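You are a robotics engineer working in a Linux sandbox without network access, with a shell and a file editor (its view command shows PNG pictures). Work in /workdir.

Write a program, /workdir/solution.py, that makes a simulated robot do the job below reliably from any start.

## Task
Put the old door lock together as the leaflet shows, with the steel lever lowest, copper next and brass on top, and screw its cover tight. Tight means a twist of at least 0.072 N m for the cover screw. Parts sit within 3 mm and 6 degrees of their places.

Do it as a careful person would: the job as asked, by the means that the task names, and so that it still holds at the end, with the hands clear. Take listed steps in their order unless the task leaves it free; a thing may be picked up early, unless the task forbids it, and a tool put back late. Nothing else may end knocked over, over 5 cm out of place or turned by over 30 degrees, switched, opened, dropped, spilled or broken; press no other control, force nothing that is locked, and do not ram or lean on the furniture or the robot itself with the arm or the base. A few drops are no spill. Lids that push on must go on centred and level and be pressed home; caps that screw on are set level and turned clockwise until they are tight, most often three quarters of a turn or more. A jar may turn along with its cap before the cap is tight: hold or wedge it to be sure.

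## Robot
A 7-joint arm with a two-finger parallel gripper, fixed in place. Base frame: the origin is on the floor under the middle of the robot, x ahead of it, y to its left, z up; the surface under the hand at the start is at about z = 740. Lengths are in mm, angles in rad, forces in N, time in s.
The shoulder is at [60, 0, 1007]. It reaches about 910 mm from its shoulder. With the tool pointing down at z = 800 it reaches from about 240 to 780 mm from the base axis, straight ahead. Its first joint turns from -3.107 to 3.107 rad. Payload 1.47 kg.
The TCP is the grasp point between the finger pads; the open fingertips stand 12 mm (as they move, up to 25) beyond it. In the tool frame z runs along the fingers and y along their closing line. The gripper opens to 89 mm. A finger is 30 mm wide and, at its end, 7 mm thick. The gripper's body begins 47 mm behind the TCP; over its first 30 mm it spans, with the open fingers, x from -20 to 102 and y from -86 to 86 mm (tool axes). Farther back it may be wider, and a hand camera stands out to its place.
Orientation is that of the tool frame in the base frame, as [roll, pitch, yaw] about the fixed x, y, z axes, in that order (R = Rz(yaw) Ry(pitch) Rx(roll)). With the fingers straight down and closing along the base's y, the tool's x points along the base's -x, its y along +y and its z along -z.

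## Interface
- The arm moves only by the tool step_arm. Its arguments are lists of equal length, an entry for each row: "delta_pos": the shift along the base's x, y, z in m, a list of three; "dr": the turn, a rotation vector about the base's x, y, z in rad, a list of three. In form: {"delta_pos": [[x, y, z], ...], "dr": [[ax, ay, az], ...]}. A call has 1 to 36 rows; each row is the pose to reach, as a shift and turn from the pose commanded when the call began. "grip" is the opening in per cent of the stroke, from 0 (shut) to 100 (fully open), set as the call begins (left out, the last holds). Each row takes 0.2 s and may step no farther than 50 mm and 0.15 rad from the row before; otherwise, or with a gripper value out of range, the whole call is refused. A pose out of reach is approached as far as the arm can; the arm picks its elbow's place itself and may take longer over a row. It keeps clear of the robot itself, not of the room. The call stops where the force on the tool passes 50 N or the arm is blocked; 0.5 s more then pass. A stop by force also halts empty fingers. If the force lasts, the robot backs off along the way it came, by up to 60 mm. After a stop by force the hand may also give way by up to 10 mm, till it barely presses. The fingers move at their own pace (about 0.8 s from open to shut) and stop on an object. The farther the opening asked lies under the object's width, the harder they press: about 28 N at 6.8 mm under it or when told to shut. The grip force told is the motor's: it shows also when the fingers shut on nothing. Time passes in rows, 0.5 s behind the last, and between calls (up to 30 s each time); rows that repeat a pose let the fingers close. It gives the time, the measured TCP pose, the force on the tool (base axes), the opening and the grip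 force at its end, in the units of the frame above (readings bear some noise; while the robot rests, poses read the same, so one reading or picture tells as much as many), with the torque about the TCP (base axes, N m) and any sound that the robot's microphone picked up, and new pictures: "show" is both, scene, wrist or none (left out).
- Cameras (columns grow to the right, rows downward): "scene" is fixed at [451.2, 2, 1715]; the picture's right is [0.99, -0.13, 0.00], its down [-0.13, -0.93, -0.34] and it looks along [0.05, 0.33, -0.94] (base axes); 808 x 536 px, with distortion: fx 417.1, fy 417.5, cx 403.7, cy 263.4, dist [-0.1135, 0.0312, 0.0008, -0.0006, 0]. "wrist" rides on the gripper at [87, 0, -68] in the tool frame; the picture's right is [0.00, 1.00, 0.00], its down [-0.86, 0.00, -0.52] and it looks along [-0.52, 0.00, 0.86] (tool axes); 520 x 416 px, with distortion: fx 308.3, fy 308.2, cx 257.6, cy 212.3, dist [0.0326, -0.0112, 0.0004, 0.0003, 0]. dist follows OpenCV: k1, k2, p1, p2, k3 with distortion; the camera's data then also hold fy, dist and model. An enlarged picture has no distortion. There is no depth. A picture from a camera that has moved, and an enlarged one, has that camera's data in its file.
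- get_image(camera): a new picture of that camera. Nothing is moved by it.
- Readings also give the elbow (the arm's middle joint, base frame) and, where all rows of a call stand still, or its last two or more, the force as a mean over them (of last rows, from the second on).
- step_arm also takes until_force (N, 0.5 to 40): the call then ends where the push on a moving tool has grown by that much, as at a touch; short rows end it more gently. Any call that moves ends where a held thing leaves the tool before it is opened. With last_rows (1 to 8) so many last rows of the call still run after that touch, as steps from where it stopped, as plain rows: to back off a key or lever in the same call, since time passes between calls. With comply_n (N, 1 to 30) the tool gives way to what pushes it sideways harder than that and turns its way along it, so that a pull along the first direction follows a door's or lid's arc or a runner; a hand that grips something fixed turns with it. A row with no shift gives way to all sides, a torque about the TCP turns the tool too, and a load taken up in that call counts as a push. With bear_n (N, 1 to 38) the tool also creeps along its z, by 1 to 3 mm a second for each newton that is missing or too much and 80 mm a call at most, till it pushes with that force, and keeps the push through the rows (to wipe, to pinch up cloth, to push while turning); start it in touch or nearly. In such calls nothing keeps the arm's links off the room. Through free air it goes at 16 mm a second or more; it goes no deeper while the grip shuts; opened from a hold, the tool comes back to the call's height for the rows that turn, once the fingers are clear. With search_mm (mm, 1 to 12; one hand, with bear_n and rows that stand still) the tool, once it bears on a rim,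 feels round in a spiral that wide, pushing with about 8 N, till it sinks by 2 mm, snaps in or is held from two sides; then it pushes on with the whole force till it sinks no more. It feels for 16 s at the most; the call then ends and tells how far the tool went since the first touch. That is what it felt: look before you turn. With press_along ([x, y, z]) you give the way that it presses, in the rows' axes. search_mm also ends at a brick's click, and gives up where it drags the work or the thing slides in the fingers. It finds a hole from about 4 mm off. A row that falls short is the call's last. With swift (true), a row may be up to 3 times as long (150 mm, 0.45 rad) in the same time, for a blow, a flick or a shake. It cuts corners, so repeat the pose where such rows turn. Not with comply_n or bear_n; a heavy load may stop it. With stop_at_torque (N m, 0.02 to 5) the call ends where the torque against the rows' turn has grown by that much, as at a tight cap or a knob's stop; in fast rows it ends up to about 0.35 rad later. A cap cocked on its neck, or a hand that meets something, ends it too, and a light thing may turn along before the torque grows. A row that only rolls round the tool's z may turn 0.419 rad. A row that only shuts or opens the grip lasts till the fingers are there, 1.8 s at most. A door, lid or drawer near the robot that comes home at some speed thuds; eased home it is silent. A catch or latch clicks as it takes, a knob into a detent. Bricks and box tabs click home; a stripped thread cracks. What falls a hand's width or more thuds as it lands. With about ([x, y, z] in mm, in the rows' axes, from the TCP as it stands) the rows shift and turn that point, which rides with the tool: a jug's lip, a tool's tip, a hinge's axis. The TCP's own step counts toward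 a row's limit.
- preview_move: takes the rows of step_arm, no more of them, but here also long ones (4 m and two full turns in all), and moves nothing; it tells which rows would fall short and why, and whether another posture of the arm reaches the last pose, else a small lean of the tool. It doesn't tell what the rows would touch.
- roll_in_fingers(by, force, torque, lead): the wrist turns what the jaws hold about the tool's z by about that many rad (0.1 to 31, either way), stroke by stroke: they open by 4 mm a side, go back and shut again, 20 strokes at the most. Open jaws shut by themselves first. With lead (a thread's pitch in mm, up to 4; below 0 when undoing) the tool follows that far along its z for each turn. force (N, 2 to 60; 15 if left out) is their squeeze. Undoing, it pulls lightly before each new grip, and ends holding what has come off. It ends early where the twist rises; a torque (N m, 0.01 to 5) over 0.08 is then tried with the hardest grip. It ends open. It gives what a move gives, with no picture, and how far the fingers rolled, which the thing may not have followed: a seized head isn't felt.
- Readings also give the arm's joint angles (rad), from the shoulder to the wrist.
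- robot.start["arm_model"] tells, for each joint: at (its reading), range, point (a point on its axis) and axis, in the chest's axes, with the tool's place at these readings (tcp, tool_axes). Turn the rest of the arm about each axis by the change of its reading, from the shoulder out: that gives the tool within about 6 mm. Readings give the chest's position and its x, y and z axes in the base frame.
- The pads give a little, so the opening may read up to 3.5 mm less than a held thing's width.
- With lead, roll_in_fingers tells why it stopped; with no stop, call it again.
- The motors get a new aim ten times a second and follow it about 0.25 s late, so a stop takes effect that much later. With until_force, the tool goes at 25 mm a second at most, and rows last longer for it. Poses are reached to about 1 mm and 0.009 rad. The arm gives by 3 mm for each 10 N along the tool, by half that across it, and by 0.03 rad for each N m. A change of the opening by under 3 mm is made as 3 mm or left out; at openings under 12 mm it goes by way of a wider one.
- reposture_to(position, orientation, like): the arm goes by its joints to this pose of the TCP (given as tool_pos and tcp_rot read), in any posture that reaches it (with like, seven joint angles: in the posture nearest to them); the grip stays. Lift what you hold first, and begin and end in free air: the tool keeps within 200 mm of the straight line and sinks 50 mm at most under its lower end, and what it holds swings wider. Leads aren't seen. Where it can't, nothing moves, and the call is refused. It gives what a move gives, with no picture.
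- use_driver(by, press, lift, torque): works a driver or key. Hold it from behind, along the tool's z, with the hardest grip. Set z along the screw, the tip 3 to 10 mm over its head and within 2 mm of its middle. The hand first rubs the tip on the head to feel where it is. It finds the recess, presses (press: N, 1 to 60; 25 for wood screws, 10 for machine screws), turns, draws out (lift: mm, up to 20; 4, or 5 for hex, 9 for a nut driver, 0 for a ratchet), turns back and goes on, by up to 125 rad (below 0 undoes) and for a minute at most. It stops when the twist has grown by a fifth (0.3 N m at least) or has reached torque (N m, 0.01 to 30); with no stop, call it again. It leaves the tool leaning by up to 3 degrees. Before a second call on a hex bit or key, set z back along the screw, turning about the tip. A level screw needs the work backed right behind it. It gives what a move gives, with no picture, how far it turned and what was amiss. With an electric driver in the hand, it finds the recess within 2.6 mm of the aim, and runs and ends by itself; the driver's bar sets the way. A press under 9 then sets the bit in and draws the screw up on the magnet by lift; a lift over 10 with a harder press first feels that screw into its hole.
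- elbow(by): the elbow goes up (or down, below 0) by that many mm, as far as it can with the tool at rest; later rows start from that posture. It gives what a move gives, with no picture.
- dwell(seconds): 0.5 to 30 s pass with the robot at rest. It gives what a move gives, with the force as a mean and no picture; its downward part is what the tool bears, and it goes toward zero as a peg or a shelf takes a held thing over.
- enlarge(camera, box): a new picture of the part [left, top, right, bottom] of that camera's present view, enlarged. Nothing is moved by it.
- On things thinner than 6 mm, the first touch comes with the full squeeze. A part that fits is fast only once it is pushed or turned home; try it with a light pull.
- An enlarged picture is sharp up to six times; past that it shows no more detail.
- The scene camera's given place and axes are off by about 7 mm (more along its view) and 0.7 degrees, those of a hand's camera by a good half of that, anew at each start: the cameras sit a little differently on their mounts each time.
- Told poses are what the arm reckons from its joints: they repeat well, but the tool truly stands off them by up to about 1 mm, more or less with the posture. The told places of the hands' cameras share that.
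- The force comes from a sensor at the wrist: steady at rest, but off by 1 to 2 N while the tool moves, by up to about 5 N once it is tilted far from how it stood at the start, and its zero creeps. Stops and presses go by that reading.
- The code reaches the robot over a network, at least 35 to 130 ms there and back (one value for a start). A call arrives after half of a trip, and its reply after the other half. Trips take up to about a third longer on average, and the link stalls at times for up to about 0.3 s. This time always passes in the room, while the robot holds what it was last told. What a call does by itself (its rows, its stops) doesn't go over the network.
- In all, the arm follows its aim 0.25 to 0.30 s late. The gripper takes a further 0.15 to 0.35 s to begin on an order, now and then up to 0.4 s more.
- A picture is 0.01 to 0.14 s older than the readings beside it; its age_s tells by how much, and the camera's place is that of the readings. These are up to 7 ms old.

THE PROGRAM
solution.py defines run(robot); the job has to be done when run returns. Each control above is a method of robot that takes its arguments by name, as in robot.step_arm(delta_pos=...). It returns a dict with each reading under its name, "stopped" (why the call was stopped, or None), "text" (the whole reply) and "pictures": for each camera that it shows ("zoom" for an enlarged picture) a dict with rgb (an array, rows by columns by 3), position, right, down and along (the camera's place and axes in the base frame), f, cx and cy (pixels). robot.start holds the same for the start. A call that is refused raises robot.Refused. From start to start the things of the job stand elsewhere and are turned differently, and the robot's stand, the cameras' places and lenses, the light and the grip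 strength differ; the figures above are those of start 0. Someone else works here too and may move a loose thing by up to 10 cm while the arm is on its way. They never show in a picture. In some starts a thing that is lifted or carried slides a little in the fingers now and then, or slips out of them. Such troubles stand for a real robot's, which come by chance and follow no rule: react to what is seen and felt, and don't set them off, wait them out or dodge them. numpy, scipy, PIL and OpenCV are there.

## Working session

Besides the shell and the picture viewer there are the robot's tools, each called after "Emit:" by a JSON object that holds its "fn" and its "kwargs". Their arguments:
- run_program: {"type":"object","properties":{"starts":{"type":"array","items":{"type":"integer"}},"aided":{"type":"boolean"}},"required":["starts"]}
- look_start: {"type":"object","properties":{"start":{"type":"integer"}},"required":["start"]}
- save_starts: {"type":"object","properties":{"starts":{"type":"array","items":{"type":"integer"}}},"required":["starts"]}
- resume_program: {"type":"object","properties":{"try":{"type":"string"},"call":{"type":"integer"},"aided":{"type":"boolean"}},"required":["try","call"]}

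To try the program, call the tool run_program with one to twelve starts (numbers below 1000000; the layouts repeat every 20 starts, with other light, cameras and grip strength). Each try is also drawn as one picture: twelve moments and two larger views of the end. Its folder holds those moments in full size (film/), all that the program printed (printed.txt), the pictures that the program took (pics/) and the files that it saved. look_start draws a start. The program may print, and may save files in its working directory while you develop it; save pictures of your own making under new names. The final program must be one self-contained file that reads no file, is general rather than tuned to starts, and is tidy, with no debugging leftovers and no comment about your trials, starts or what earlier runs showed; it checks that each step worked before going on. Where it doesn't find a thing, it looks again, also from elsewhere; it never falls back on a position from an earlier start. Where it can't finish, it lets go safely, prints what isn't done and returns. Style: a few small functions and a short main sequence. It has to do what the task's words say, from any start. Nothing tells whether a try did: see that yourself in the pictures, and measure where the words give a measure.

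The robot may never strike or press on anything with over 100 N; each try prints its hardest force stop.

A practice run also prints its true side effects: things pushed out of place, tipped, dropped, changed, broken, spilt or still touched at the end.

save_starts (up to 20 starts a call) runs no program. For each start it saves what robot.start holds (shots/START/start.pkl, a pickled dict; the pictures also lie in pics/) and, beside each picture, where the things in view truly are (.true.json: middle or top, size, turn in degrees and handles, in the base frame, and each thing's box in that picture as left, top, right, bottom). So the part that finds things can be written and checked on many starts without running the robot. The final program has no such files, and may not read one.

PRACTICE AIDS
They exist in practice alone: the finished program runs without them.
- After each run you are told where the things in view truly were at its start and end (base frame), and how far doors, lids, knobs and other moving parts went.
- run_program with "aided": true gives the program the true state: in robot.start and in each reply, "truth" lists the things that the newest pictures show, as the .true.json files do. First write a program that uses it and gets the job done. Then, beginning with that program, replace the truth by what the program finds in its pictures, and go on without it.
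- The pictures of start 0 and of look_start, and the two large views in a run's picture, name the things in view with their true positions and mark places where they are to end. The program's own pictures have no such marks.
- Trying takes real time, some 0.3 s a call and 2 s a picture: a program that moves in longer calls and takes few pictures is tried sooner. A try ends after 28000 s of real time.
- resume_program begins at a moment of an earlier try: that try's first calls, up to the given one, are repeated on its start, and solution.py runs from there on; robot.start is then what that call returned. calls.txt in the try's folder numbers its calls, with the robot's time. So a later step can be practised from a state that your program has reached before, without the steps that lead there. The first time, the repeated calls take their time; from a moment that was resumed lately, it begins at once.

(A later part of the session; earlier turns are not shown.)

```bash
cd /workdir; sed -n 401,790p src/d_job.py
```

```text
    def standing(self, thing):
        """The pose of a thing from the rack, if it is seen to stand there or in its seat."""
        for place in self.rack.pose @ pose(*thing.in_rack), thing.base.pose @ pose(*thing.seat):
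            self.travel(raised(place @ thing.grip.tool(0, 0), 50))
            T, fit = self.sight(thing, place, [1, 1, 3, 1, 1, 3])
            if fit > 0.45:
                return T

    def changes(self, thing):
        """The places about the case where something new shows, with those near the thing's last one first."""
        grid = np.mgrid[-320:341:4, -190:201:4, -6:-5].T[0]
        for place, earlier in zip(SPOTS, self.earlier):
            view, _ = self.look_over(place, OVERVIEW)
            self.news.append((view, view.news(earlier, self.others(thing))))
        seen = np.max([view.sample(news, apply(self.case.pose, grid)) for view, news in self.news], axis=0)
        seen = cv2.GaussianBlur(seen, (0, 0), 1 + thing.shape.radius / 10)
        seen /= 1 + norm(grid[..., :2] - thing.last_seen, axis=2) / 80
        peaks = (seen == cv2.dilate(seen, np.ones((15, 15)))) & (seen > 0.02)
        return grid[peaks][np.argsort(-seen[peaks])][:4, :2]

    def trace(self, thing, place):
        """The best pose for a thing that may have fallen near a place, and how well it fits."""
        doubt, sides, tries = 8 + thing.shape.radius / 4, thing.resting(), []
        picture, spot = self.look_over(place, next(self.distances), max(COARSE, thing.shape.radius + 2 * doubt))
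        for side in sides:
            ways = [pose(0, 0, *level) @ side for level in FALLEN]
            tries += sum(self.candidates(thing, picture, spot, ways, (doubt, doubt))[:1 + 12 // len(sides)], [])
        T, fit = self.match(thing, tries or [spot @ sides[0]], [6, 6, 5, 4, 4, 5], [picture])
        return self.inspect(thing, T, tries) if fit > 0.17 else (T, 0)

    def inspect(self, thing, T, rivals):
        """A pose near T or its rivals, and its fit, seen from two sides; flat on the bench unless they show otherwise."""
        middle, pictures, sides = apply(T, thing.shape.middle), [], thing.resting()
        lengthwise = spin(bearing(T[:3, np.argmax(thing.shape.high - thing.shape.low)]))
        for side in -60, 60:
            self.travel(self.hand.viewpoint(middle + side * lengthwise[:3, 1], 200))
            pictures.append(self.hand.look([middle], max(COARSE, thing.shape.radius + 20)))
        T, _ = self.match(thing, [T, *rivals], [8, 8, 4, 4, 4, 5], pictures)
        tilts = np.array([(0, 0, 0), (0, 7, 0), (0, -7, 0), (0, 14, 0), (0, -14, 0), (10, 0, 0), (-10, 0, 0)])
        for step, turns in (7, 2 * tilts), (4, [(0, 0, 0), (0, 0, 180)]), (3.5, tilts):
            now = max(sides, key=lambda side: side[2, :3] @ T[2, :3])
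            tries = [raised(T @ inv(now), z) @ pose(0, 0, 0, *turn) @ side
                     for z, turn, side in product((0, -step, step), turns, sides if len(turns) == 2 else [now])]
            T, fit = self.match(thing, tries, [8, 8, 4, 4, 4, 5], pictures)
        spot = pose(*apply(T, thing.shape.middle)[:2], self.table)
        flat, flat_fit = self.match(thing, [spot @ side for side in sides], [8, 8, 0.7, 0, 0, 1e3], pictures)
        if thing is self.driver:
            T = T @ pose(0, 0, 0, bearing([T[2, 2], -T[2, 1]]), 0, 0)
        return flat if flat_fit > 0.87 * fit else T, max(fit, flat_fit)

    def search(self, thing):
        """Looks for a missing thing: where the bench has changed, and failing that all over it."""
        thing.pose, least = self.standing(thing) if thing.in_rack else None, 0.33
        try:
            for place in self.changes(thing) if thing.pose is None else ():
                T, fit = self.trace(thing, place)
                if fit > least:
                    thing.pose, least = T, fit
                if fit > 0.5:
                    break
        finally:
            self.news = []
        if thing.pose is None:
            self.survey([thing], next(self.distances))
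        if thing.pose is None:
            raise Trouble('it was not found')

    def hindrance(self, T, width, points, top=0):
        """The cost of having the hand at T: for its wrist's roll, and for coming near the top or the points."""
        if not self.hand.reaches(T):
            return np.inf
        boxes = hand_boxes(width)
        return (abs(wrist_roll(T)) / 30 + 200 * max(0, self.table + top - deepest(T, boxes))
                + np.log1p([clash(T, boxes, points, margin) for margin in (0.5, 2, 6)]) @ [400, 30, 10])

    def stowing(self, thing, tool, width, points):
        """The cost of standing a thing in the rack from a hold."""
        if not thing.in_rack:
            return np.inf
        T = self.rack.pose @ pose(*thing.in_rack) @ tool
        return 2 * norm(lean_of(T)) + self.hindrance(raised(T, 2), width + 5, points, RACK.high[2])

    def detours(self, thing, T, points):
        """The holds that only serve to lift a thing from T, each after a cost that counts how it can then be laid."""
        holds = []
        for pinch, turn, side, pitch in product(thing.pinches, thing.turns(), (1, -1), range(-36, 64, 9)):
            up, width = (T @ turn)[2, :3], pinch.width
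            slant, tool = abs(90 - angle_between(up, pinch.axis)), pinch.tool(up, side, pitch)
            if slant < 40 and not clash(tool, hand_boxes(width + 2), thing.shape.points, 0):
                laying = min(thing.release(tool, width)[0], self.stowing(thing, tool, width, points))
                cost = DETOUR + pinch.cost + abs(pitch) + slant + laying
                holds += [(cost + 10 * (PLAY - play), Hold(turn, tool, width, play)) for play in (PLAY, 5)]
        return holds

    def choose(self, thing, T, holds, points):
        """The plainest of the holds on a thing at T, clear of the points and unlike those that failed; and its cost."""
        def extra(hold):
            tool = T @ hold.turn @ hold.tool
            again = sum(norm((B - tool)[:3, 3]) + norm(turn_of(inv(B) @ tool)) < 15 for B in thing.failed)
            return 150 * again + self.hindrance(tool, hold.width + hold.play, points)
        return cheapest(holds, extra)

    def plan(self, thing):
        T, points = thing.pose, self.obstacles(thing)
        cost, hold = self.choose(thing, T, thing.grips(), points)
        if cost > DETOUR:
            cost, hold = self.choose(thing, T, thing.grips() + self.detours(thing, T, points) + thing.grabs(T), points)
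        if hold is None:
            self.lose(thing)
            raise Trouble('it is out of reach')
        return hold

    def pick(self, thing):
        """Takes the thing up and returns how it is held."""
        hand = self.hand
        if thing.pose is None:
            self.search(thing)
        if hand.wound():
            self.unwind()
        hold = self.plan(thing)
        T = thing.pose = thing.pose @ hold.turn
        closing, boxes = (T @ hold.tool)[:3, 1], hand_boxes(hold.width + hold.play)
        up = unit(UP - closing * closing[2])
        clear = thing.points()[:, 2].max() - bottom(T @ hold.tool, boxes)
        while clash(pose(*up * (clear + 7)) @ T @ hold.tool, boxes, self.obstacles(thing), 2):
            clear += 3
        thing.failed.append(T @ hold.tool)
        hand.grip(hold.width + hold.play)
        self.travel(pose(*up * (clear + 31)) @ T @ hold.tool)
        for doubt in 3, 1:
            tip = doubt * ('lever' in thing.name)
            close = [hand.look(thing.shape.at(T), 3 + 2 * doubt if hold.works else COARSE)]
            T, fit = self.sight(thing, T, [doubt, doubt, 0.5 + tip / 3, tip, tip + 0.2, doubt], close)
            if fit < (0.4 if hold.works else 0.3):
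                self.lose(thing)
                raise Trouble('it was no longer where it had been seen')
            hand.go(pose(*up * (clear + 7)) @ T @ hold.tool, pace=5, until_force=6)
        down = hand.lower(T @ hold.tool, beyond=0 if hold.works else 3, up=up) < 3.5
        if down:
            hand.grip(0)
        if not down or not -hold.give < hand.width - hold.width < 3.5:
            self.lose(thing)
            raise Trouble('the fingers did not shut on it' if down else 'something was in the way of the fingers')
        thing.failed.clear()
        self.load, self.held, thing.pose = thing, inv(hand.pose) @ T, T
        if thing.home is None:
            thing.home = T
        if not hand.rise(40):
            raise Trouble(hand.reply['stopped'])
        self.measure()
        return hold

    def measure(self, *more):
        """Measures how the load sits in the fingers, in a new picture and any more; returns the new one."""
        hand, thing = self.hand, self.load
        if hand.width < 1.5:
            raise Trouble('it is not in the fingers')
        frame = hand.pose @ pose(0, 0, fingertips(hand.width) - 3)
        pictures = [hand.look(thing.shape.at(hand.pose @ self.held), 10), *more]

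        def near(T, sigma=(1, 0.8, 0.5, 0.7, 1.2, 1.2)):
            return self.sight(thing, T, sigma, pictures, frame=frame)
        T, fit = near(hand.pose @ self.held)
        for _ in range(3):
            slid = best(near(near(T, sigma)[0]) for sigma in ([4, 1, 4, 1, 6, 2], [2, 3, 3, 6, 2, 2]))
            if slid[1] < 1.12 * fit:
                break
            T, fit = slid
        if fit > 0.35:
            self.held = inv(hand.pose) @ T
        thing.pose = hand.pose @ self.held
        return pictures[0]

    def aim(self, base):
        """Measures the load and what it goes into from one place, so that the camera's errors cancel."""
        picture = self.hand.look(base.points(), 12)
        T, fit = self.sight(base, base.pose, [0.7, 0.7, 0.4, 0.1, 0.1, 0.3], [picture, self.measure(picture)])
        return T if fit > 0.35 else base.pose

    def put(self, base, seat, slack):
        """Lets the load down into its seat on the base, feeling for the way in where it is stopped, and lets go."""
        hand, thing = self.hand, self.load
        self.travel(raised(base.pose @ seat, thing.hover) @ inv(self.held))
        for _ in range(3):
            place = self.aim(base) @ seat
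            goal = place @ inv(self.held)
            hand.settle(raised(goal, thing.hover - 3))
            if hand.lower(goal, beyond=3) > slack:
                hand.follow([hand.pose] * 10, bear_n=5, search_mm=2, press_along=(-UP).tolist())
            if (hand.pose - goal)[2, 3] < slack:
                self.let_go()
                return place
            hand.go(raised(goal, thing.hover), pace=8)
        raise Trouble('it does not go in')

    def let_go(self):
        """Opens the fingers a little and draws them up."""
        if self.load:
            self.load.pose, self.load = self.hand.pose @ self.held, None
        self.hand.grip(self.hand.width + 5)
        self.hand.rise(35)

    def check(self, thing, place, **tolerances):
        """Makes sure that the thing is seen in its place, if need be from elsewhere."""
        for doubt in 1, 3:
            T, fit = self.sight(thing, place, doubt * np.array([1, 1, 1, 1, 1, 2]))
            thing.pose = T if fit > 0.35 else thing.pose
            if fit > 0.35 and thing.sits(place, **tolerances):
                return
            self.travel(self.hand.viewpoint(apply(place, thing.shape.middle), 220))
        raise Trouble('it is not seen in its place')

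    def free_place(self, loose, rest):
        """A place near the load's home with room to let it go, to let it lie and to take it anew."""
        thing, points, others = self.load, self.obstacles(self.load), self.others(self.load)
        holds = thing.grips() if rest[2, 2] > 0.9 else self.detours(thing, rest, points)
        least = min((cost for cost, _ in holds), default=0)
        holds = [(cost - least, hold) for cost, hold in holds if cost < least + 45]

        def crowding(place):
            T = place @ rest
            cost = self.hindrance(place @ loose @ inv(self.held), self.hand.width + 5, points)
            cost += 100 * np.log1p(clash(T, [thing.shape.bounds], points, 10) + sum(
                clash(at, [other.bounds], apply(T, thing.shape.hull), 10) for other, at in others))
            return cost + (min(self.choose(thing, T, holds, points)[0], 300) if cost < 200 else 300)
        home = apply(thing.home, thing.shape.middle)[:2]
        spots = [home, *(apply(self.case.pose, (x, y, 0))[:2] for x, y in product(*BENCH))]
        places = [(0.5 * norm(spot - home) + 0.4 * abs(turn), pose(*spot, self.table, 0, 0, bearing(thing.home[:3, 0]) + turn))
                  for spot in spots for turn in range(-180, 180, 20)]
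        return cheapest(places, crowding)[1]

    def lay(self):
        """Lays the load back: into the rack, or on the bench and as upright as the hand can turn it."""
        hand, thing = self.hand, self.load
        cost, loose, rest = thing.release(inv(self.held), hand.width)
        if self.stowing(thing, inv(self.held), hand.width, self.obstacles(thing)) < cost:
            thing.pose = self.put(self.rack, pose(*thing.in_rack), slack=5.5)
            return
        place = self.free_place(loose, rest)
        goal = place @ loose @ inv(self.held)
        self.travel(raised(goal, 15))
        hand.lower(goal, beyond=4)
        self.let_go()
        thing.pose = thing.home = place @ rest
        if angle_between(loose[2, :3], UP) > 15:
            self.lose(thing)

    def recover(self):
        """After a mishap: lays back what the hand still holds, and draws it clear."""
        hand, thing = self.hand, self.load
        if thing and hand.holds():
            with suppress(Trouble):
                return self.lay()
            if hand.holds():
                hand.lower(raised(hand.pose, self.table + 20 - hand.pose[2, 3]))
        self.let_go()
        if thing:
            self.lose(thing)

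    def unwind(self):
        """Brings the arm high over the case and into its plain posture."""
        T = self.hand.viewpoint(self.case.pose[:3, 3], 450)
        with suppress(Trouble):
            self.travel(T)
        if self.hand.pose[2, 3] > self.table + 280:
            self.hand.reposture(T)

    def take(self, thing):
        """Takes the thing in its working grip; one that lies badly for that is first turned over or laid elsewhere."""
        for _ in range(4):
            if self.pick(thing).works:
                return
            self.lay()
        raise Trouble('it does not come to lie so that it can be taken')

    def persist(self, step, *things):
        """Does a step, and after a mishap does it anew."""
        name = things[0].name if things else 'look over the bench'
        for attempt in range(ATTEMPTS):
            try:
                if attempt:
                    self.unwind()
                return step(self, *things)
            except (Trouble, self.hand.robot.Refused) as trouble:
                print(f'Mishap with the {name}: {trouble}')
                self.recover()
        raise Trouble(f'too many mishaps with the {name}')


# ---------------------------------------------------------------- the job

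SEATED, PITCH = -12.3, 0.7  # the screw's tip under the cover once its head is down, and its thread
TIGHT = 0.17                # N m; well over the 0.072 asked, for the wrist's sensor is noisy


def fit(bench, part):
    """Puts a part into its seat, unless it was lost and has fallen in."""
    place, missing = part.base.pose @ pose(*part.seat), part.pose is None
    if missing:
        bench.search(part)
    if not (missing and part.sits(place)):
        bench.take(part)
        place = bench.put(part.base, pose(*part.seat), part.slack)
    bench.check(part, place)
    part.pose = part.base.pose @ pose(*part.seat)


def run_down(bench, screw):
    """Turns the screw in with the fingers, in short strokes that keep clear of the cover's rib."""
    hand, cover, stroke = bench.hand, screw.base, 68
    goal = cover.pose @ hand_pose((*SCREW_AT, 3.2 + fingertips(18)), 150 + stroke / 2)
    hand.grip(18)
    bench.travel(raised(goal, 20))
    screw.pose, _ = bench.sight(screw, screw.pose, [0.5, 0.5, 0, 0, 0, 0])
    goal[:2, 3] = screw.pose[:2, 3]
    hand.settle(raised(goal, 12))
    touch = hand.lower(goal, beyond=3)
    if touch > 3:
        raise Trouble('the fingers do not get down beside it')
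    hand.settle(raised(goal, touch + 0.5))
    for _ in range(int(((screw.pose - cover.pose)[2, 3] - SEATED) / PITCH * 360 / stroke)):
        hand.grip(6)
        turned = hand.turn(stroke) and hand.width > 7
        hand.grip(13)
        if not turned or not hand.turn(-stroke):
            break
    hand.rise(20)
    bench.check(screw, cover.pose @ pose(*SCREW_AT, SEATED), shift=1.5, turn=180)


def sweep(bench, screw):
    """Sets the screwdriver on the screw and turns it as far as the arm can; returns the twist that it held."""
    hand, heading = bench.hand, bearing(screw.pose[:3, 3]) + 152

    def over(T):
        return pose(*apply(T, (0, 0, 20))) @ spin(heading - 180) @ pose(0, 0, 0, 0, -90, 0) @ inv(bench.held)

    def twist(angle):
        tip = hand.pose[:3, :3] @ bench.held[:3, 3]
        if not hand.turn(angle, bear_n=8, press_along=(-UP).tolist(), about=tip.tolist()):
            raise Trouble(hand.reply['stopped'])
        return hand.reply['moment'][2] - zero
    bench.travel(raised(over(screw.pose), 16))
    hand.lift_elbow()
    for height in 8, 5:
        goal = over(bench.aim(screw))
        hand.settle(raised(goal, height))
    zero, held = hand.reply['moment'][2], 0
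    hand.lower(goal, beyond=5)
    for _ in range(17):
        if held < TIGHT and twist(6) > TIGHT:
            held = (twist(0) + twist(0)) / 2
    hand.rise(12)
    hand.go(raised(goal, 12))
    return held


def tighten(bench, driver):
    """Tightens the screw with the screwdriver and lays that back."""
    bench.take(driver)
    for _ in range(8):
        if bench.twist < TIGHT:
            bench.twist = sweep(bench, bench.screw)
    if bench.twist < TIGHT:
        raise Trouble('the screw does not get tight')
    bench.lay()
    bench.check(driver, driver.home, shift=25, turn=180)


def run(robot):
    bench = Bench(robot)
    try:
        bench.calibrate(bench.find_case())
        bench.persist(Bench.take_stock)
        for part in bench.parts:
            bench.persist(fit, part)
            if part.shape is COVER:
                bench.persist(Bench.memorise)
            if part is bench.screw:
                bench.persist(run_down, part)
                bench.persist(tighten, bench.driver)
            bench.todo.remove(part)
        print(f'The lock is put together; its screw held {bench.twist:.2f} N m.')
    except (Trouble, robot.Refused) as trouble:
        print(f'Not done: {", ".join(part.name for part in bench.todo)}; {trouble}')
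        bench.recover()
    bench.hand.rise(120)
```

```bash
cd /workdir; cat src/debug.py src/trial.py; cat dev/sub.py dev/brief.sh; ls dev runs | head -150
```

```text
# ================================================================ development only
import pickle, time, traceback
np.set_printoptions(precision=2, suppress=True, linewidth=200)
_locate, _run, LOG, _B = locate, run, [], []
SHAPES = {'CASE': CASE, 'COVER': COVER, 'HUB': HUB, 'DEAD_BOLT': DEAD_BOLT, 'LATCH': LATCH, 'SCREW': SCREW, 'ROSE': ROSE, 'KEY': KEY, 'KNOB': KNOB, 'RACK': RACK, 'TRAY': TRAY, 'RAILS': RAILS, 'DRIVER': DRIVER, 'FINGER': FINGER, 'LEAFLET': LEAFLET}
def _name(shape):
    for k, v in SHAPES.items():
        if v is shape: return k
    return 'LEVER%d' % round(-shape.low[1] - 1) if abs(shape.high[2] - 4) < .1 else 'X'
def _cf(T):
    c = _B[0].case.pose
    return T if c is None else inv(c) @ T
def locate(pictures, shape, T, sigma, others=(), frame=None, wary=False):
    t = time.process_time()
    R, fit = _locate(pictures, shape, T, sigma, others, frame, wary)
    n = len(LOG)
    LOG.append(dict(pictures=[(p.data, p.mount) for p in pictures], shape=_name(shape), T=T, sigma=sigma, others=[(_name(s), P) for s, P in others], frame=frame, wary=wary, R=R, fit=fit))
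    print(f'      [{n}] {_name(shape)} fit {fit:.2f} at {apply(_cf(R), shape.middle).round()} moved {apply(_cf(R), shape.middle) - apply(_cf(T), shape.middle)} {turn_of(inv(T) @ R)} {time.process_time() - t:.1f}s')
    return R, fit
_init = Picture.__init__
def _picture(self, data, mount, fingers=()):
    _init(self, data, mount, fingers)
    self.data, self.mount = dict(data, fingers=[T for _, T in fingers], rgb=cv2.imencode('.jpg', data['rgb'], [cv2.IMWRITE_JPEG_QUALITY, 97, cv2.IMWRITE_JPEG_SAMPLING_FACTOR, cv2.IMWRITE_JPEG_SAMPLING_FACTOR_444])[1]), mount
Picture.__init__ = _picture
def _wrap(owner, name, before=None, after=None):
    f = getattr(owner, name) if owner else globals()[name]
    def g(*a, **k):
        if before: before(*a, **k)
        r = f(*a, **k)
        if after: after(r, *a, **k)
        return r
    setattr(owner, name, g) if owner else globals().__setitem__(name, g)
_N = [0]
def _st(h): r = h.reply; return f"t {r['time']} F {r['force']} M {r['moment']} w {r['width']}"
_TRUE = {}
def _truth(t):
    return [(v['centre'], v['yaw'], 'tilt', v['tilt'], v['foot_top_z']) for k, v in _TRUE.items() if k.endswith(t.name)]
def _spy(s, robot):
    _B.append(s)
    f = robot.enlarge
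    def g(**k):
        r = f(**k)
        for v in r.get('truth') or []: _TRUE[v['name']] = v
        return r
    robot.enlarge = g
_wrap(Bench, '__init__', before=_spy)
_wrap(Bench, 'match', after=lambda r, b, t, *a: print('    match', t.name, round(r[1], 2), apply(r[0], t.shape.middle).round(), r[0][:3, 2]))
_wrap(Hand, 'grip', after=lambda r, h, w: w == 0 and print('   shut', h.width))
_wrap(Hand, 'read', after=lambda r, h, reply: (not r and 'as much as was asked' not in reply['stopped'] and print('   STOP', reply['stopped'][:150], _st(h)), [print('   SOUND', l) for l in reply.get('text', '').split('\n') if l.startswith(('sound', 'heard'))]))
_wrap(Hand, 'lower', after=lambda r, h, goal, **k: print(f'   lowered {r:.2f}', apply(inv(goal), h.pose[:3, 3])[:2], _st(h)))
_wrap(Hand, 'turn', after=lambda r, h, a, **k: print('   stroke', _st(h)) if not k and a > 0 else k and print(f'   turn {a} tip', apply(inv(_B[0].parts[7].pose) @ h.pose, _B[0].held[:3, 3]), _st(h), h.reply['joint angles']))
_wrap(Bench, 'calibrate', after=lambda r, b, rough: print('calibrated', b.case.pose[:3, 3], round(bearing(b.case.pose[:3, 0]), 2), b.hand.mount[:3, 3], turn_of(b.hand.mount)))
_wrap(Bench, 'look_over', before=lambda b, p, d, *a: print('  over', np.round(p), d))
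_wrap(Bench, 'changes', after=lambda r, b, t: print('  changes', np.round(t.last_seen), r.tolist()))
_wrap(Bench, 'survey', after=lambda r, b, w, *a: [print('  found', t.name, None if t.pose is None else (apply(t.pose, t.shape.middle).round(), round(bearing(t.pose[:3, 0]))), _truth(t)) for t in w])
def _pitch(T): return round(np.degrees(np.arctan2(T[2, 0], -T[2, 2])))
def _plan_said(h, b, t):
    T = t.pose @ h.turn @ h.tool
    print('   plan', 'WORK' if h.works else 'pinch' if h.give == 3.5 else 'GRAB', round(h.width, 1), 'tip', apply(h.tool, (0, 0, fingertips(h.width))).round(), 'pitch', _pitch(T), 'slant', round(np.degrees(np.arcsin(T[2, 1]))), 'roll', round(wrist_roll(T)), 'play', h.play, 'clash', [int(clash(T, hand_boxes(h.width + h.play), b.obstacles(t), m)) for m in (0.5, 2, 6)], 'up', t.pose[2, :3])
_wrap(Bench, 'plan', after=_plan_said)
_wrap(Bench, 'unwind', before=lambda b: print('   unwind', b.hand.reply['joint angles']), after=lambda r, b: print('       ->', b.hand.reply['joint angles']))
_wrap(Bench, 'pick', before=lambda b, t: print('== pick', t.name, b.hand.reply['time']))
_wrap(Bench, 'put', before=lambda b, *a, **k: print('== put', b.load.name, b.hand.reply['time']))
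_wrap(Hand, 'lift_elbow', before=lambda h: print('   elbow', h.reply['elbow'], h.reply['joint angles']), after=lambda r, h: print('      ->', h.reply['elbow'], h.reply['joint angles']))
_wrap(Bench, 'inspect', after=lambda r, b, t, *a: print('  inspected', t.name, round(r[1], 2), (apply(r[0], t.shape.middle).round(1), 'up', r[0][2, :3], round(bearing(r[0][:3, 0])), 'log', len(LOG) - 1), _truth(t)))
_wrap(Bench, 'free_place', after=lambda r, b, loose, rest: print('== lay', b.load.name, 'at', _cf(r)[:2, 3].round(), round(bearing(_cf(r)[:3, 0])), 'tilt', round(angle_between(loose[2, :3], UP)), 'fall', round(apply(loose, b.load.shape.hull)[:, 2].min()), 'lean', _pitch(loose @ inv(b.held)), 'roll', round(wrist_roll(r @ loose @ inv(b.held))), 'rest', rest[2, :3]))
_wrap(Bench, 'check', before=lambda b, t, *a, **k: print('   check'))
_wrap(Bench, 'measure', before=lambda b, *a: _N.__setitem__(0, b.held), after=lambda r, b, *a: print('   held', apply(b.held, b.load.shape.middle) - apply(_N[0], b.load.shape.middle), turn_of(b.held @ inv(_N[0])), _st(b.hand)))
_wrap(None, 'run_down', before=lambda b, s: print('== run down', b.hand.reply['time']))
_wrap(None, 'sweep', before=lambda b, s: print('== sweep', b.hand.reply['time']))
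_wrap(None, 'guesses', after=lambda r, p, shape, frame, T, sigma, o, c: sigma[5] > 500 and sigma[0] > 70 and print('    guess', _name(shape), [(round(float(s), 2), *map(int, x[:2])) for s, x in r[0]]))
def _colour(r, picture, T):
    face = np.mgrid[-36:-8:2, -8:9:2, 3:4].reshape(3, -1).T
    c = np.median(picture.sample(picture.rgb, apply(T, face))[0], axis=0) + 1
    print('    colour', r, c, c[1:] / c[0])
_wrap(None, 'metal', after=_colour)
import builtins
def print(*a):
    with open('debug.txt', 'a') as f: builtins.print(*a, file=f)
    if str(a[0]).startswith(('Mishap', 'Not done', 'The lock', 'Traceback', 'DROP')): builtins.print(str(a[0])[:(900 if 'Trace' in a[0] else 90)])
def run(robot):
    try:
        _run(robot)
    except Exception:
        print(traceback.format_exc())
    finally:
        pickle.dump(LOG, open('log.pkl', 'wb'))


# parts are laid on a wrong side or released on purpose, to try the recovery
_rng = np.random.default_rng()
SKIP = {'hub', 'dead bolt', 'latch bolt', 'steel lever', 'copper lever', 'brass lever', 'screwdriver', 'rose'}
FLIP = {}
DROP = {n: _rng.uniform(0.1, 0.85) for n in ('screw', 'key', 'knob')}
ATTEMPTS = 4
_along, _grips, _persist = Hand.run_along, Thing.grips, Bench.persist
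def _run_along(self, poses, **options):
    b = _B[0]
    if b.load is not None and b.load.name in DROP and len(poses) > 4:
        share = DROP.pop(b.load.name)
        way = np.cumsum([norm((B - A)[:3, 3]) for A, B in zip([self.pose] + poses, poses)])
        k = max(1, int(np.searchsorted(way, share * way[-1])))
        _along(self, poses[:k])
        print(f'DROP {b.load.name} share {share:.2f} at {apply(_cf(self.pose @ b.held), b.load.shape.middle).round()}')
        self.follow([self.pose] * 3, grip=min(100.0, (self.width + 8) / STROKE * 100))
        self.follow([self.pose] * 3, grip=0.0)
        raise Trouble('released')
    _along(self, poses, **options)
Hand.run_along = _run_along
def _spoil(bench, part):
    if part.pose is None: bench.search(part)
    sides, k = part.sides, _rng.choice(FLIP[part.name])
    print(f'DROP {part.name} onto side {k} {sides[k][2, :3]}')
    part.sides, Thing.grips = [sides[k], *sides], lambda t: []
    try:
        bench.pick(part); bench.lay()
    finally:
        part.sides, Thing.grips = sides, _grips
def _go_on(self, step, thing=None):
    if thing is None: return _persist(self, step)
    if thing.name in SKIP or step is run_down: return
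    if thing.name in FLIP:
        try: _spoil(self, thing)
        except Trouble as t:
            print('Mishap in spoiling', t); self.recover()
        print('== spoilt')
    try:
        _persist(self, step, thing)
    except Trouble as t:
        print('Not done:', t)
        if thing.name == 'cover': raise
Bench.persist = _go_on
def sub(p,*pairs):
    s=open('/workdir/src/'+p+'.py').read()
    for a,b in pairs:
        assert s.count(a)==1,(a,s.count(a))
        s=s.replace(a,b)
    open('/workdir/src/'+p+'.py','w').write(s)
#!/bin/bash
# brief.sh RUN 'from-regex' lines
awk "/$2/{f=1} f" /workdir/runs/$1/debug.txt | grep -v -E '^      \[|guess|    match|    colour|^  over|== pick|   check|STOP' | sed -e 's/ F \[.*\] w/ w/' -e 's/array//g' -e 's/np.float64//g' -e 's/  */ /g' | cut -c1-200 | head -${3:-40}
dev:
base.py
brief.sh
cal0.py
cal1.py
dog.py
dog2.py
fit1.pkl
fit2.py
fitshape.py
geo.py
ims.pkl
insp.py
insp2.py
knobfit.py
meas.py
mix.py
models0.py
o2.py
orth.py
p_dead.py
p_key.py
p_latch.py
p_rack.py
p_tray.py
pfit.py
raw.py
rect.py
refit.py
regress.py
rings.py
runs
scores.py
sheet.py
show.py
slides.py
sub.py
t_cal.py
t_cramp.py
t_diff.py
t_diff0.py
t_fing.py
t_iso.py
t_key.py
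t_leaf.py
t_plan.py
t_screw.py
t_screw2.py
t_screw3.py
t_search.py
t_trace.py
t_tray.py
t_tray2.py
t_two.py
tri.py

runs:
002_start0
003_start0
004_start0
005_start0
006_start0
007_start0
008_start0
009_start0
010_start0
011_start0
012_start0
013_start0
014_start0
014_start4
015_start1
015_start10
015_start11
015_start12
015_start13
015_start2
015_start3
015_start5
015_start6
015_start7
015_start8
015_start9
016_start5
017_start5
018_start22
018_start23
018_start25
018_start26
018_start27
018_start31
018_start34
018_start35
018_start36
018_start37
018_start38
018_start39
019_start0
019_start14
019_start16
019_start17
019_start19
019_start4
020_start0
020_start11
020_start17
020_start19
020_start3
020_start8
021_start0
022_start0
022_start4
023_start0
023_start4
024_start40
024_start41
024_start42
024_start43
024_start44
024_start45
024_start46
024_start47
024_start48
024_start49
024_start50
024_start51
025_start46
026_start40
026_start44
026_start46
026_start49
027_start40
027_start44
027_start46
027_start49
```

```bash
cd /workdir/dev; cat t_plan.py; cat t_cramp.py; cat base.py | head -60
```

```text
"""offline: plans for things lying on their sides"""
import sys,pickle,glob,time
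exec(''.join(open(f'/workdir/src/{f}.py').read() for f in ('a_shapes','b_vision','c_arm','d_job')))
np.set_printoptions(precision=2,suppress=True,linewidth=200)
class R: start=pickle.load(open('/workdir/shots/0/start.pkl','rb'))
def bench():
    b=Bench(R); b.table=740
    b.case.pose=pose(428,379,761)@spin(-45); C=b.case.pose@pose(0,0,-21)
    b.leaflet.pose=pose(657,431,740)@spin(-38); b.rails.pose=b.tray.pose=C@pose(-219.5,-76); b.rack.pose=C@pose(235,40)
    true={'latch bolt':(450,659,0,-43),'dead bolt':(300,596,0,-42),'hub':(585,406,0,-23),'steel lever':(219,481,14,-45),'copper lever':(258,520,14,-45),'brass lever':(179,441,14,-45),'cover':(526,131,0,-48),'rose':(656,323,0,-17),'screwdriver':(319,300,0,-44)}
    for t in [b.driver,*b.parts]:
        if t.in_rack: t.pose=b.rack.pose@pose(*t.in_rack)
        else: x,y,z,a=true[t.name]; t.pose=pose(x,y,740+z,0,0,a)@t.resting()[0]
        t.home=t.pose
    return b
def describe(b,t,hold):
    T=t.pose@hold.turn@hold.tool
    tip=apply(hold.tool,(0,0,fingertips(hold.width)))
    return f"{'WORK' if hold.works else 'pinch'} w{hold.width} play {hold.play} tip {tip.round()} pitch {np.degrees(np.arctan2(T[2,0],-T[2,2])):.0f} roll {wrist_roll(T):.0f}"
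if __name__=='__main__':
    b=bench(); only=sys.argv[2:] 
    for t in [b.driver,*b.parts]:
        t0=time.time(); print(t.name,'at home:',describe(b,t,b.plan(t)),'%.1fs'%(time.time()-t0))
    rng=np.random.default_rng(int(sys.argv[1]) if len(sys.argv)>1 else 0)
    for t in [*b.parts[:7],b.parts[7],b.driver,*b.parts[8:]]:
        if not(t.name in('copper lever','steel lever') or only and t.name not in only):
          for k,side in enumerate(t.resting()):
            home=t.home
            t.pose=b.case.pose@pose(-90,135,-21,0,0,rng.uniform(0,360))@side
            print(t.name,'side',k,side[2,:3])
            for step in range(4):
                t0=time.time(); hold=b.plan(t); t1=time.time()
                if hold.works and (step or t is not b.driver): print('    ',describe(b,t,hold)); break
                b.load,b.held,b.hand.width=t,inv(hold.tool),hold.width
                cost,loose,rest=t.release(hold.tool,hold.width); st=b.stowing(t,hold.tool,hold.width,b.obstacles(t))
                if st<cost:
                    H=b.rack.pose@pose(*t.in_rack)@hold.tool
                    print('    ',describe(b,t,hold),'| STOW cost %.0f lean %.0f roll %.0f %.1fs'%(st,np.degrees(np.arctan2(H[2,0],-H[2,2])),wrist_roll(H),t1-t0)); t.pose=b.rack.pose@pose(*t.in_rack); continue
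                place=b.free_place(loose,rest); H=place@loose@hold.tool
                print('    ',describe(b,t,hold),'| cost %.0f tilt %.0f fall %.0f lean %.0f rest %.0f'%(cost,angle_between(loose[2,:3],UP),apply(loose,t.shape.hull)[:,2].min(),np.degrees(np.arctan2(H[2,0],-H[2,2])),angle_between(rest[2,:3],UP)),'at',(inv(b.case.pose)@place)[:2,3],round(bearing((inv(b.case.pose)@place)[:3,0])),'%.1fs %.1fs'%(t1-t0,time.time()-t1))
                t.pose=t.home=place@rest
            t.pose=t.home=home
        if t.base: t.pose=t.base.pose@pose(*t.seat)
exec(open('t_plan.py').read().split("if __name__")[0])
b=bench(); rng=np.random.default_rng(1)
for t in [b.driver,*b.parts]:
    t0=time.time(); print(t.name,'at home:',describe(b,t,b.plan(t)),'%.1fs'%(time.time()-t0))
for t in b.parts[:7]: t.pose=t.base.pose@pose(*t.seat)
for t in b.screw,b.parts[9]:
  n=0
  while n<(14 if t is b.screw else 8):
    side=t.resting()[rng.choice([0,0,0,2] if t is b.screw else 4)]
    where=pose(rng.uniform(97,133),rng.uniform(5,70),-21) if n%2 else pose(rng.uniform(-40,50),rng.uniform(-30,45),19.9)
    T=b.case.pose@where@spin(rng.uniform(0,360))@side
    if any(o.holds(apply(inv(P),t.shape.at(raised(T,1)))).any() for o,P in b.others(t)): continue
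    n+=1; t.pose=T; t0=time.time(); h=b.plan(t); H=T@h.turn@h.tool
    print(t.name,where[:3,3].round(),side[2,:3].round(),round(bearing((inv(b.case.pose)@T)[:3,2])),'GRAB' if h.give!=3.5 else '',describe(b,t,h._replace(width=round(h.width))),[int(clash(H,hand_boxes(h.width+h.play),b.obstacles(t),m)) for m in (.5,2,6)],'stow %.0f'%b.stowing(t,h.tool,h.width,b.obstacles(t)),'%.1fs'%(time.time()-t0))
  t.pose=t.base.pose@pose(*t.seat)
b=bench(); t=b.parts[2]
for c,h in t.grips():
    H=t.pose@h.turn@h.tool; print(c,b.hand.reaches(H),wrist_roll(H),[int(clash(H,hand_boxes(h.width+h.play),b.obstacles(t),m)) for m in (.5,2,6)])
import numpy as np, cv2, pickle
from scipy.spatial.transform import Rotation as Rot

class Arm:
    def __init__(s, robot):
        s.r = robot; s.last = robot.start; s.sync()
    def sync(s):
        s.p = np.array(s.last['tool_pos'], float); s.R = Rot.from_euler('xyz', s.last['tcp_rot']).as_matrix()
    def go(s, p=None, R=None, step=40., ang=0.13, **kw):
        p = s.p if p is None else np.array(p, float); R = s.R if R is None else R
        d = p - s.p; w = Rot.from_matrix(R @ s.R.T).as_rotvec()
        n = int(max(1, np.ceil(np.linalg.norm(d) / step), np.ceil(np.linalg.norm(w) / ang)))
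        k = 0
        while k < n:
            m = min(36, n - k)
            f = [(i + 1) / n for i in range(m)]
            s.last = s.r.step_arm(delta_pos=[(d * a / 1000).tolist() for a in f], dr=[(w * a).tolist() for a in f], **kw)
            k += m
            if s.last['stopped']:
                print('stopped', s.last['stopped']); s.sync(); return s.last
        s.p, s.R = p, R
        return s.last

def down(yaw, tilt=0.):
    """tool down; yaw 0 = tool x along base -x; tilt>0 makes the camera look more straight down"""
    R0 = np.diag([-1., 1, -1])
    return Rot.from_euler('z', yaw, degrees=True).as_matrix() @ R0 @ Rot.from_euler('y', tilt, degrees=True).as_matrix()

CAM_P = np.array([87., 0, -68]); CAM_A = np.array([-0.518, 0, 0.855])
def view_pose(target, dist, R):
    return np.array(target, float) - R @ (CAM_A * dist + CAM_P)
```

```bash
cd /workdir/dev; for s in 40 44 46 49; do echo "#### $s"; ./brief.sh 027_start$s 'DROP key' 70 | grep -v -E 'unwind|   ->|held' | cut -c1-220 | head -42; done
```

```text
#### 40
DROP key share 0.23 at [193. 29. 68.]
Mishap with the key: released
 -> [0.717, -0.332, 0.087, 2.107, -0.01, 0.946, 0.091]
 changes [193. 29.] [[184, -18], [0, 10], [84, -190]]
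 inspected key 0.31 (([543.1, 219.9, 743.3]), 'up', ([ 0.01, 1. , -0.05]), -174, 'log', 834) [([544.0, 220.0, 743.0], -173.0, 'tilt', 90, [739.0, 747.0])]
 found key None [([544.0, 220.0, 743.0], -173.0, 'tilt', 90, [739.0, 747.0])]
Mishap with the key: it was not found
 -> [0.749, -0.328, 0.059, 2.101, -0.017, 0.953, 0.093]
 changes [193. 29.] [[184, -18], [0, 10], [248, 50]]
 inspected key 0.32 (([543.2, 220.1, 743. ]), 'up', ([ 0.01, 1. , -0.05]), -174, 'log', 1023) [([544.0, 220.0, 743.0], -173.0, 'tilt', 90, [739.0, 747.0])]
 found key None [([544.0, 220.0, 743.0], -173.0, 'tilt', 90, [739.0, 747.0])]
Mishap with the key: it was not found
 -> [0.723, -0.33, 0.082, 2.103, -0.009, 0.949, 0.086]
 changes [193. 29.] [[184, -18], [0, 10], [56, -186]]
 inspected key 0.33 (([543.2, 220. , 743.2]), 'up', ([ 0.01, 1. , -0.05]), -174, 'log', 1209) [([544.0, 220.0, 743.0], -173.0, 'tilt', 90, [739.0, 747.0])]
 found key None [([544.0, 220.0, 743.0], -173.0, 'tilt', 90, [739.0, 747.0])]
Mishap with the key: it was not found
Not done: too many mishaps with the key
 plan WORK 50.4 tip [ 0. 0. 50.] pitch 0 slant 0 roll 29 play 9 clash [0, 0, 0] up [ 0. -0.01 1. ]
 lowered -0.14 [0.22 0.28] t 1223.4 w 59.2
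 shut 49.9
== put knob 1227.3
DROP knob share 0.23 at [271. 39. 83.]
Mishap with the knob: released
 -> [0.723, -0.328, 0.084, 2.1, -0.014, 0.951, 0.091]
 changes [271. 39.] [[272, 38], [192, -22], [-4, 10]]
 inspected knob 0.42 (([656. , 204.5, 778.1]), 'up', ([-0.93, -0.03, 0.36]), -50, 'log', 1394) [([656.0, 205.0, 780.0], -45.0, 'tilt', 70, [743.0, 816.0])]
 plan pinch 50.4 tip [ 0. 4. 50.] pitch -27 slant 2 roll -62 play 9 clash [0, 0, 0] up [-0.93 -0.03 0.36]
 lowered -2.92 [1.82 0.25] t 1430.7 w 59.5
 shut 49.9
== put knob 1434.6
 lowered 1.34 [ 1.44 -0.56] t 1456.8 w 49.9
 plan WORK 50.4 tip [ 0. 0. 50.] pitch 0 slant 0 roll 29 play 9 clash [0, 0, 0] up [ 0. -0.01 1. ]
 lowered 0.07 [ 0.05 -0.14] t 1475.0 w 58.9
 shut 49.9
== put knob 1479.4
 lowered 0.55 [0.06 0.17] t 1499.4 w 49.9
#### 44
DROP key share 0.69 at [ 85. -11. 68.]
Mishap with the key: released
 -> [-0.155, -0.386, 0.075, 2.149, 0.042, 0.96, -0.038]
 changes [ 85. -11.] [[272, -18], [56, -26], [-316, -26], [-16, 18]]
 inspected key 0.41 (([ 549.9, -320.4, 754. ]), 'up', ([ 1. , -0. , 0.03]), -92, 'log', 374) [([551.0, -321.0, 753.0], -93.0, 'tilt', 87, [737.0, 768.0])]
 inspected key 0.08 (([537.3, 223.5, 767.7]), 'up', ([ 0.97, 0. , -0.26]), -172, 'log', 465) [([551.0, -321.0, 753.0], -93.0, 'tilt', 87, [737.0, 768.0])]
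 plan GRAB 62.4 tip [-13. -0. 33.] pitch 0 slant 0 roll -130 play 9 clash [0, 0, 1] up [ 1. -0. 0.03]
 lowered -2.53 [ 0.37 -0.6 ] t 584.7 w 70.8
 shut 5.5
== lay key at [ 200. -100.] 0 tilt 109 fall 2 lean 66 roll 124 rest [ 0.01 -1. -0.05]
 lowered 2.55 [ 2.16 -0.16] t 612.5 w 5.5
 changes [ 200. -100.] [[164, -98], [-304, -14]]
 inspected key 0.47 (([ 462.9, -182.3, 754.1]), 'up', ([1. , 0. , 0.03]), 97, 'log', 593) [([463.0, -183.0, 753.0], 97.0, 'tilt', 87, [737.0, 768.0])]
 inspected key 0.15 (([540.3, 234. , 775.7]), 'up', ([ 0.85, -0.07, -0.53]), -4, 'log', 698) [([463.0, -183.0, 753.0], 97.0, 'tilt', 87, [737.0, 768.0])]
 plan pinch 4 tip [ 4. 0. 48.] pitch 63 slant 0 roll 122 play 9 clash [0, 0, 0] up [1. 0. 0.03]
 lowered -3.28 [-2.82 -0.11] t 776.3 w 13.1
 shut 3.9
== put key 780.4
 lowered 0.82 [-0.17 -0.42] t 803.8 w 3.9
 plan WORK 4 tip [ 0. 0. 48.] pitch 0 slant 0 roll 113 play 9 clash [0, 0, 0] up [ 0. -0. 1.]
 lowered -0.11 [ 0.69 -0.31] t 825.7 w 12.9
 shut 3.9
== put key 829.8
 lowered -0.30 [0.03 0.02] t 846.6 w 3.9
 plan WORK 50.4 tip [ 0. 0. 50.] pitch 0 slant 0 roll 29 play 9 clash [0, 0, 0] up [ 0. -0. 1.]
 lowered -0.24 [0.25 0.27] t 866.8 w 59.1
 shut 49.9
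== put knob 870.9
DROP knob share 0.68 at [122. 33. 81.]
Mishap with the knob: released
 -> [-0.061, -0.387, -0.003, 2.154, -0.002, 0.956, 0.0]
 changes [122. 32.] [[108, 30], [68, -186], [-24, -126]]
 inspected knob 0.57 (([ 603.1, -139.9, 776. ]), 'up', ([-0.47, -0. , 0.88]), 90, 'log', 882) [([603.0, -141.0, 774.0], -91.0, 'tilt', 28, [729.0, 818.0])]
 plan WORK 50.4 tip [ 0. 0. 50.] pitch 28 slant 0 roll -78 play 9 clash [0, 0, 0] up [-0.47 -0. 0.88]
 lowered -0.27 [-0.08 -0.28] t 1006.8 w 58.9
 shut 49.9
== put knob 1011.2
 lowered 0.65 [-0.01 0.47] t 1032.7 w 49.9
#### 46
DROP key share 0.80 at [ 59. -22. 68.]
Mishap with the key: released
== put key 767.7
 lowered 23.63 [-2.03 0.88] t 780.6 w 4.0
 -> [0.728, -0.325, 0.084, 2.098, -0.009, 0.949, 0.093]
 plan WORK 4 tip [ 0. 0. 48.] pitch 0 slant -1 roll 113 play 9 clash [0, 0, 0] up [-0. -0.01 1. ]
 lowered -0.09 [0.41 0.3 ] t 825.6 w 12.7
 shut 4.0
== put key 829.4
 lowered 17.90 [-0.18 -0.03] t 843.4 w 4.0
 lowered 17.17 [ 0.05 -0.11] t 871.5 w 4.0
 lowered 16.71 [-0.08 0.05] t 899.4 w 4.0
Mishap with the key: it does not go in
== put key 919.7
 lowered 1.97 [-0.04 -0.38] t 935.4 w 4.0
 -> [0.698, -0.328, 0.108, 2.1, 0.003, 0.946, 0.08]
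 plan WORK 4 tip [ 0. 0. 48.] pitch 0 slant -1 roll 113 play 9 clash [0, 0, 0] up [-0. -0.01 1. ]
 lowered -0.39 [ 0.77 -0.35] t 959.9 w 12.7
 shut 4.0
== put key 964.0
 lowered 17.89 [-0.19 0.65] t 977.5 w 4.0
 lowered 17.43 [-0.86 -0.3 ] t 1005.9 w 4.0
 lowered 17.00 [-0.32 0.43] t 1033.9 w 4.0
Mishap with the key: it does not go in
== put key 1054.2
 lowered 1.10 [0.28 0.13] t 1071.0 w 4.0
 -> [0.707, -0.326, 0.099, 2.096, -0.003, 0.951, 0.086]
 plan WORK 4 tip [ 0. 0. 48.] pitch 0 slant -1 roll 113 play 9 clash [0, 0, 0] up [-0. -0.01 1. ]
 lowered 0.34 [-0.25 -0.69] t 1095.9 w 12.7
 shut 4.0
== put key 1100.0
 lowered 17.72 [-0.03 0.79] t 1113.5 w 4.0
 lowered 17.28 [0.3 0.21] t 1141.9 w 4.0
 lowered 17.08 [-0.2 0.51] t 1170.1 w 4.0
Mishap with the key: it does not go in
== put key 1190.4
 lowered -0.70 [-0.28 0.34] t 1207.0 w 4.0
Not done: too many mishaps with the key
 plan WORK 50.4 tip [ 0. 0. 50.] pitch 0 slant 0 roll 29 play 9 clash [0, 0, 0] up [-0. -0.01 1. ]
 lowered 0.16 [-0.1 -0.95] t 1227.3 w 59.3
 shut 50.0
== put knob 1231.5
#### 49
DROP key share 0.18 at [194. 27. 68.]
Mishap with the key: released
 -> [0.726, -0.337, 0.084, 2.112, -0.012, 0.948, 0.093]
 changes [194. 27.] [[148, 18], [336, -6]]
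 inspected key 0.44 (([536.2, 303.8, 764.1]), 'up', ([ 0.86, -0.01, -0.51]), 140, 'log', 938) [([538.0, 304.0, 765.0], 139.0, 'tilt', 120, [736.0, 793.0])]
 plan GRAB 23.9 tip [-16. -3. 52.] pitch 0 slant 0 roll 130 play 9 clash [0, 2, 33] up [ 0.86 -0.01 -0.51]
 lowered -2.19 [0.26 0.4 ] t 914.8 w 33.3
 shut 13.5
== lay key at [200. -40.] 0 tilt 72 fall 0 lean 51 roll 53 rest [ 0.01 -1. -0.05]
 lowered 1.02 [ 0.81 -0.13] t 934.5 w 5.7
 changes [200. -40.] [[196, -42]]
 inspected key 0.32 (([533.5, 205.4, 751.8]), 'up', ([ 1. , -0. , 0.03]), -105, 'log', 1066) [([535.0, 205.0, 753.0], -105.0, 'tilt', 87, [737.0, 768.0])]
 found key None [([535.0, 205.0, 753.0], -105.0, 'tilt', 87, [737.0, 768.0])]
Mishap with the key: it was not found
 -> [0.724, -0.335, 0.082, 2.112, -0.003, 0.944, 0.082]
 changes [200. -40.] [[196, -42]]
 inspected key 0.39 (([533.8, 205.2, 751.7]), 'up', ([ 1. , -0. , 0.03]), -104, 'log', 1187) [([535.0, 205.0, 753.0], -105.0, 'tilt', 87, [737.0, 768.0])]
 plan GRAB 61.1 tip [-13. 0. 33.] pitch 0 slant 0 roll 119 play 9 clash [0, 0, 0] up [ 1. -0. 0.03]
 lowered -2.40 [1.22 1.24] t 1174.0 w 69.6
 shut 14.7
== lay key at [200. -60.] 0 tilt 66 fall 0 lean 66 roll 112 rest [ 0.01 -1. -0.05]
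 lowered 13.03 [11.99 0.13] t 1188.4 w 14.7
 changes [200. -60.] [[184, -50], [232, 38]]
 inspected key 0.39 (([512.8, 217.7, 743.1]), 'up', ([ 0.01, 1. , -0.05]), -157, 'log', 1345) [([516.0, 219.0, 743.0], -153.0, 'tilt', 90, [739.0, 747.0])]
 plan pinch 28 tip [ 0. 11. 60.] pitch 63 slant 0 roll 89 play 9 clash [0, 0, 0] up [ 0.01 1. -0.05]
 lowered -1.48 [-1.2 0.02] t 1324.1 w 37.2
 shut 25.5
 -> [0.726, -0.335, 0.082, 2.11, -0.012, 0.948, 0.089]
 changes [172. -51.] [[168, -46]]
 inspected key 0.4 (([508.5, 230.5, 742.5]), 'up', ([ 0.07, 1. , -0.01]), -151, 'log', 1492) [([511.0, 232.0, 743.0], -152.0, 'tilt', 90, [739.0, 747.0])]
 plan pinch 28 tip [ 0. 8. 43.] pitch 45 slant 4 roll -87 play 9 clash [0, 0, 1] up [ 0.07 1. -0.01]
 lowered -0.10 [-0.24 -0.03] t 1454.0 w 37.2
 shut 27.9
== lay key at [200. -60.] -100 tilt 17 fall 23 lean -63 roll -71 rest [ 0.01 -1. -0.05]
 lowered -3.51 [ 3.15 -0.43] t 1469.0 w 27.9
 changes [200. -60.] [[228, -46], [160, -18]]
 inspected key 0.43 (([568.2, 174.3, 742.4]), 'up', ([ 0.01, 1. , -0.05]), 58, 'log', 1642) [([571.0, 174.0, 743.0], 58.0, 'tilt', 90, [739.0, 747.0])]
 plan pinch 28 tip [ 0. 10. 62.] pitch 54 slant 0 roll -48 play 9 clash [0, 2, 5] up [ 0.01 1. -0.05]
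 lowered -1.00 [-0.66 0.31] t 1617.3 w 36.3
 shut 27.9
== lay key at [260. -80.] -100 tilt 164 fall 38 lean -51 roll 109 rest [ 0.01 -1. -0.05]
 lowered -3.96 [2.74 0.12] t 1636.8 w 27.9
```

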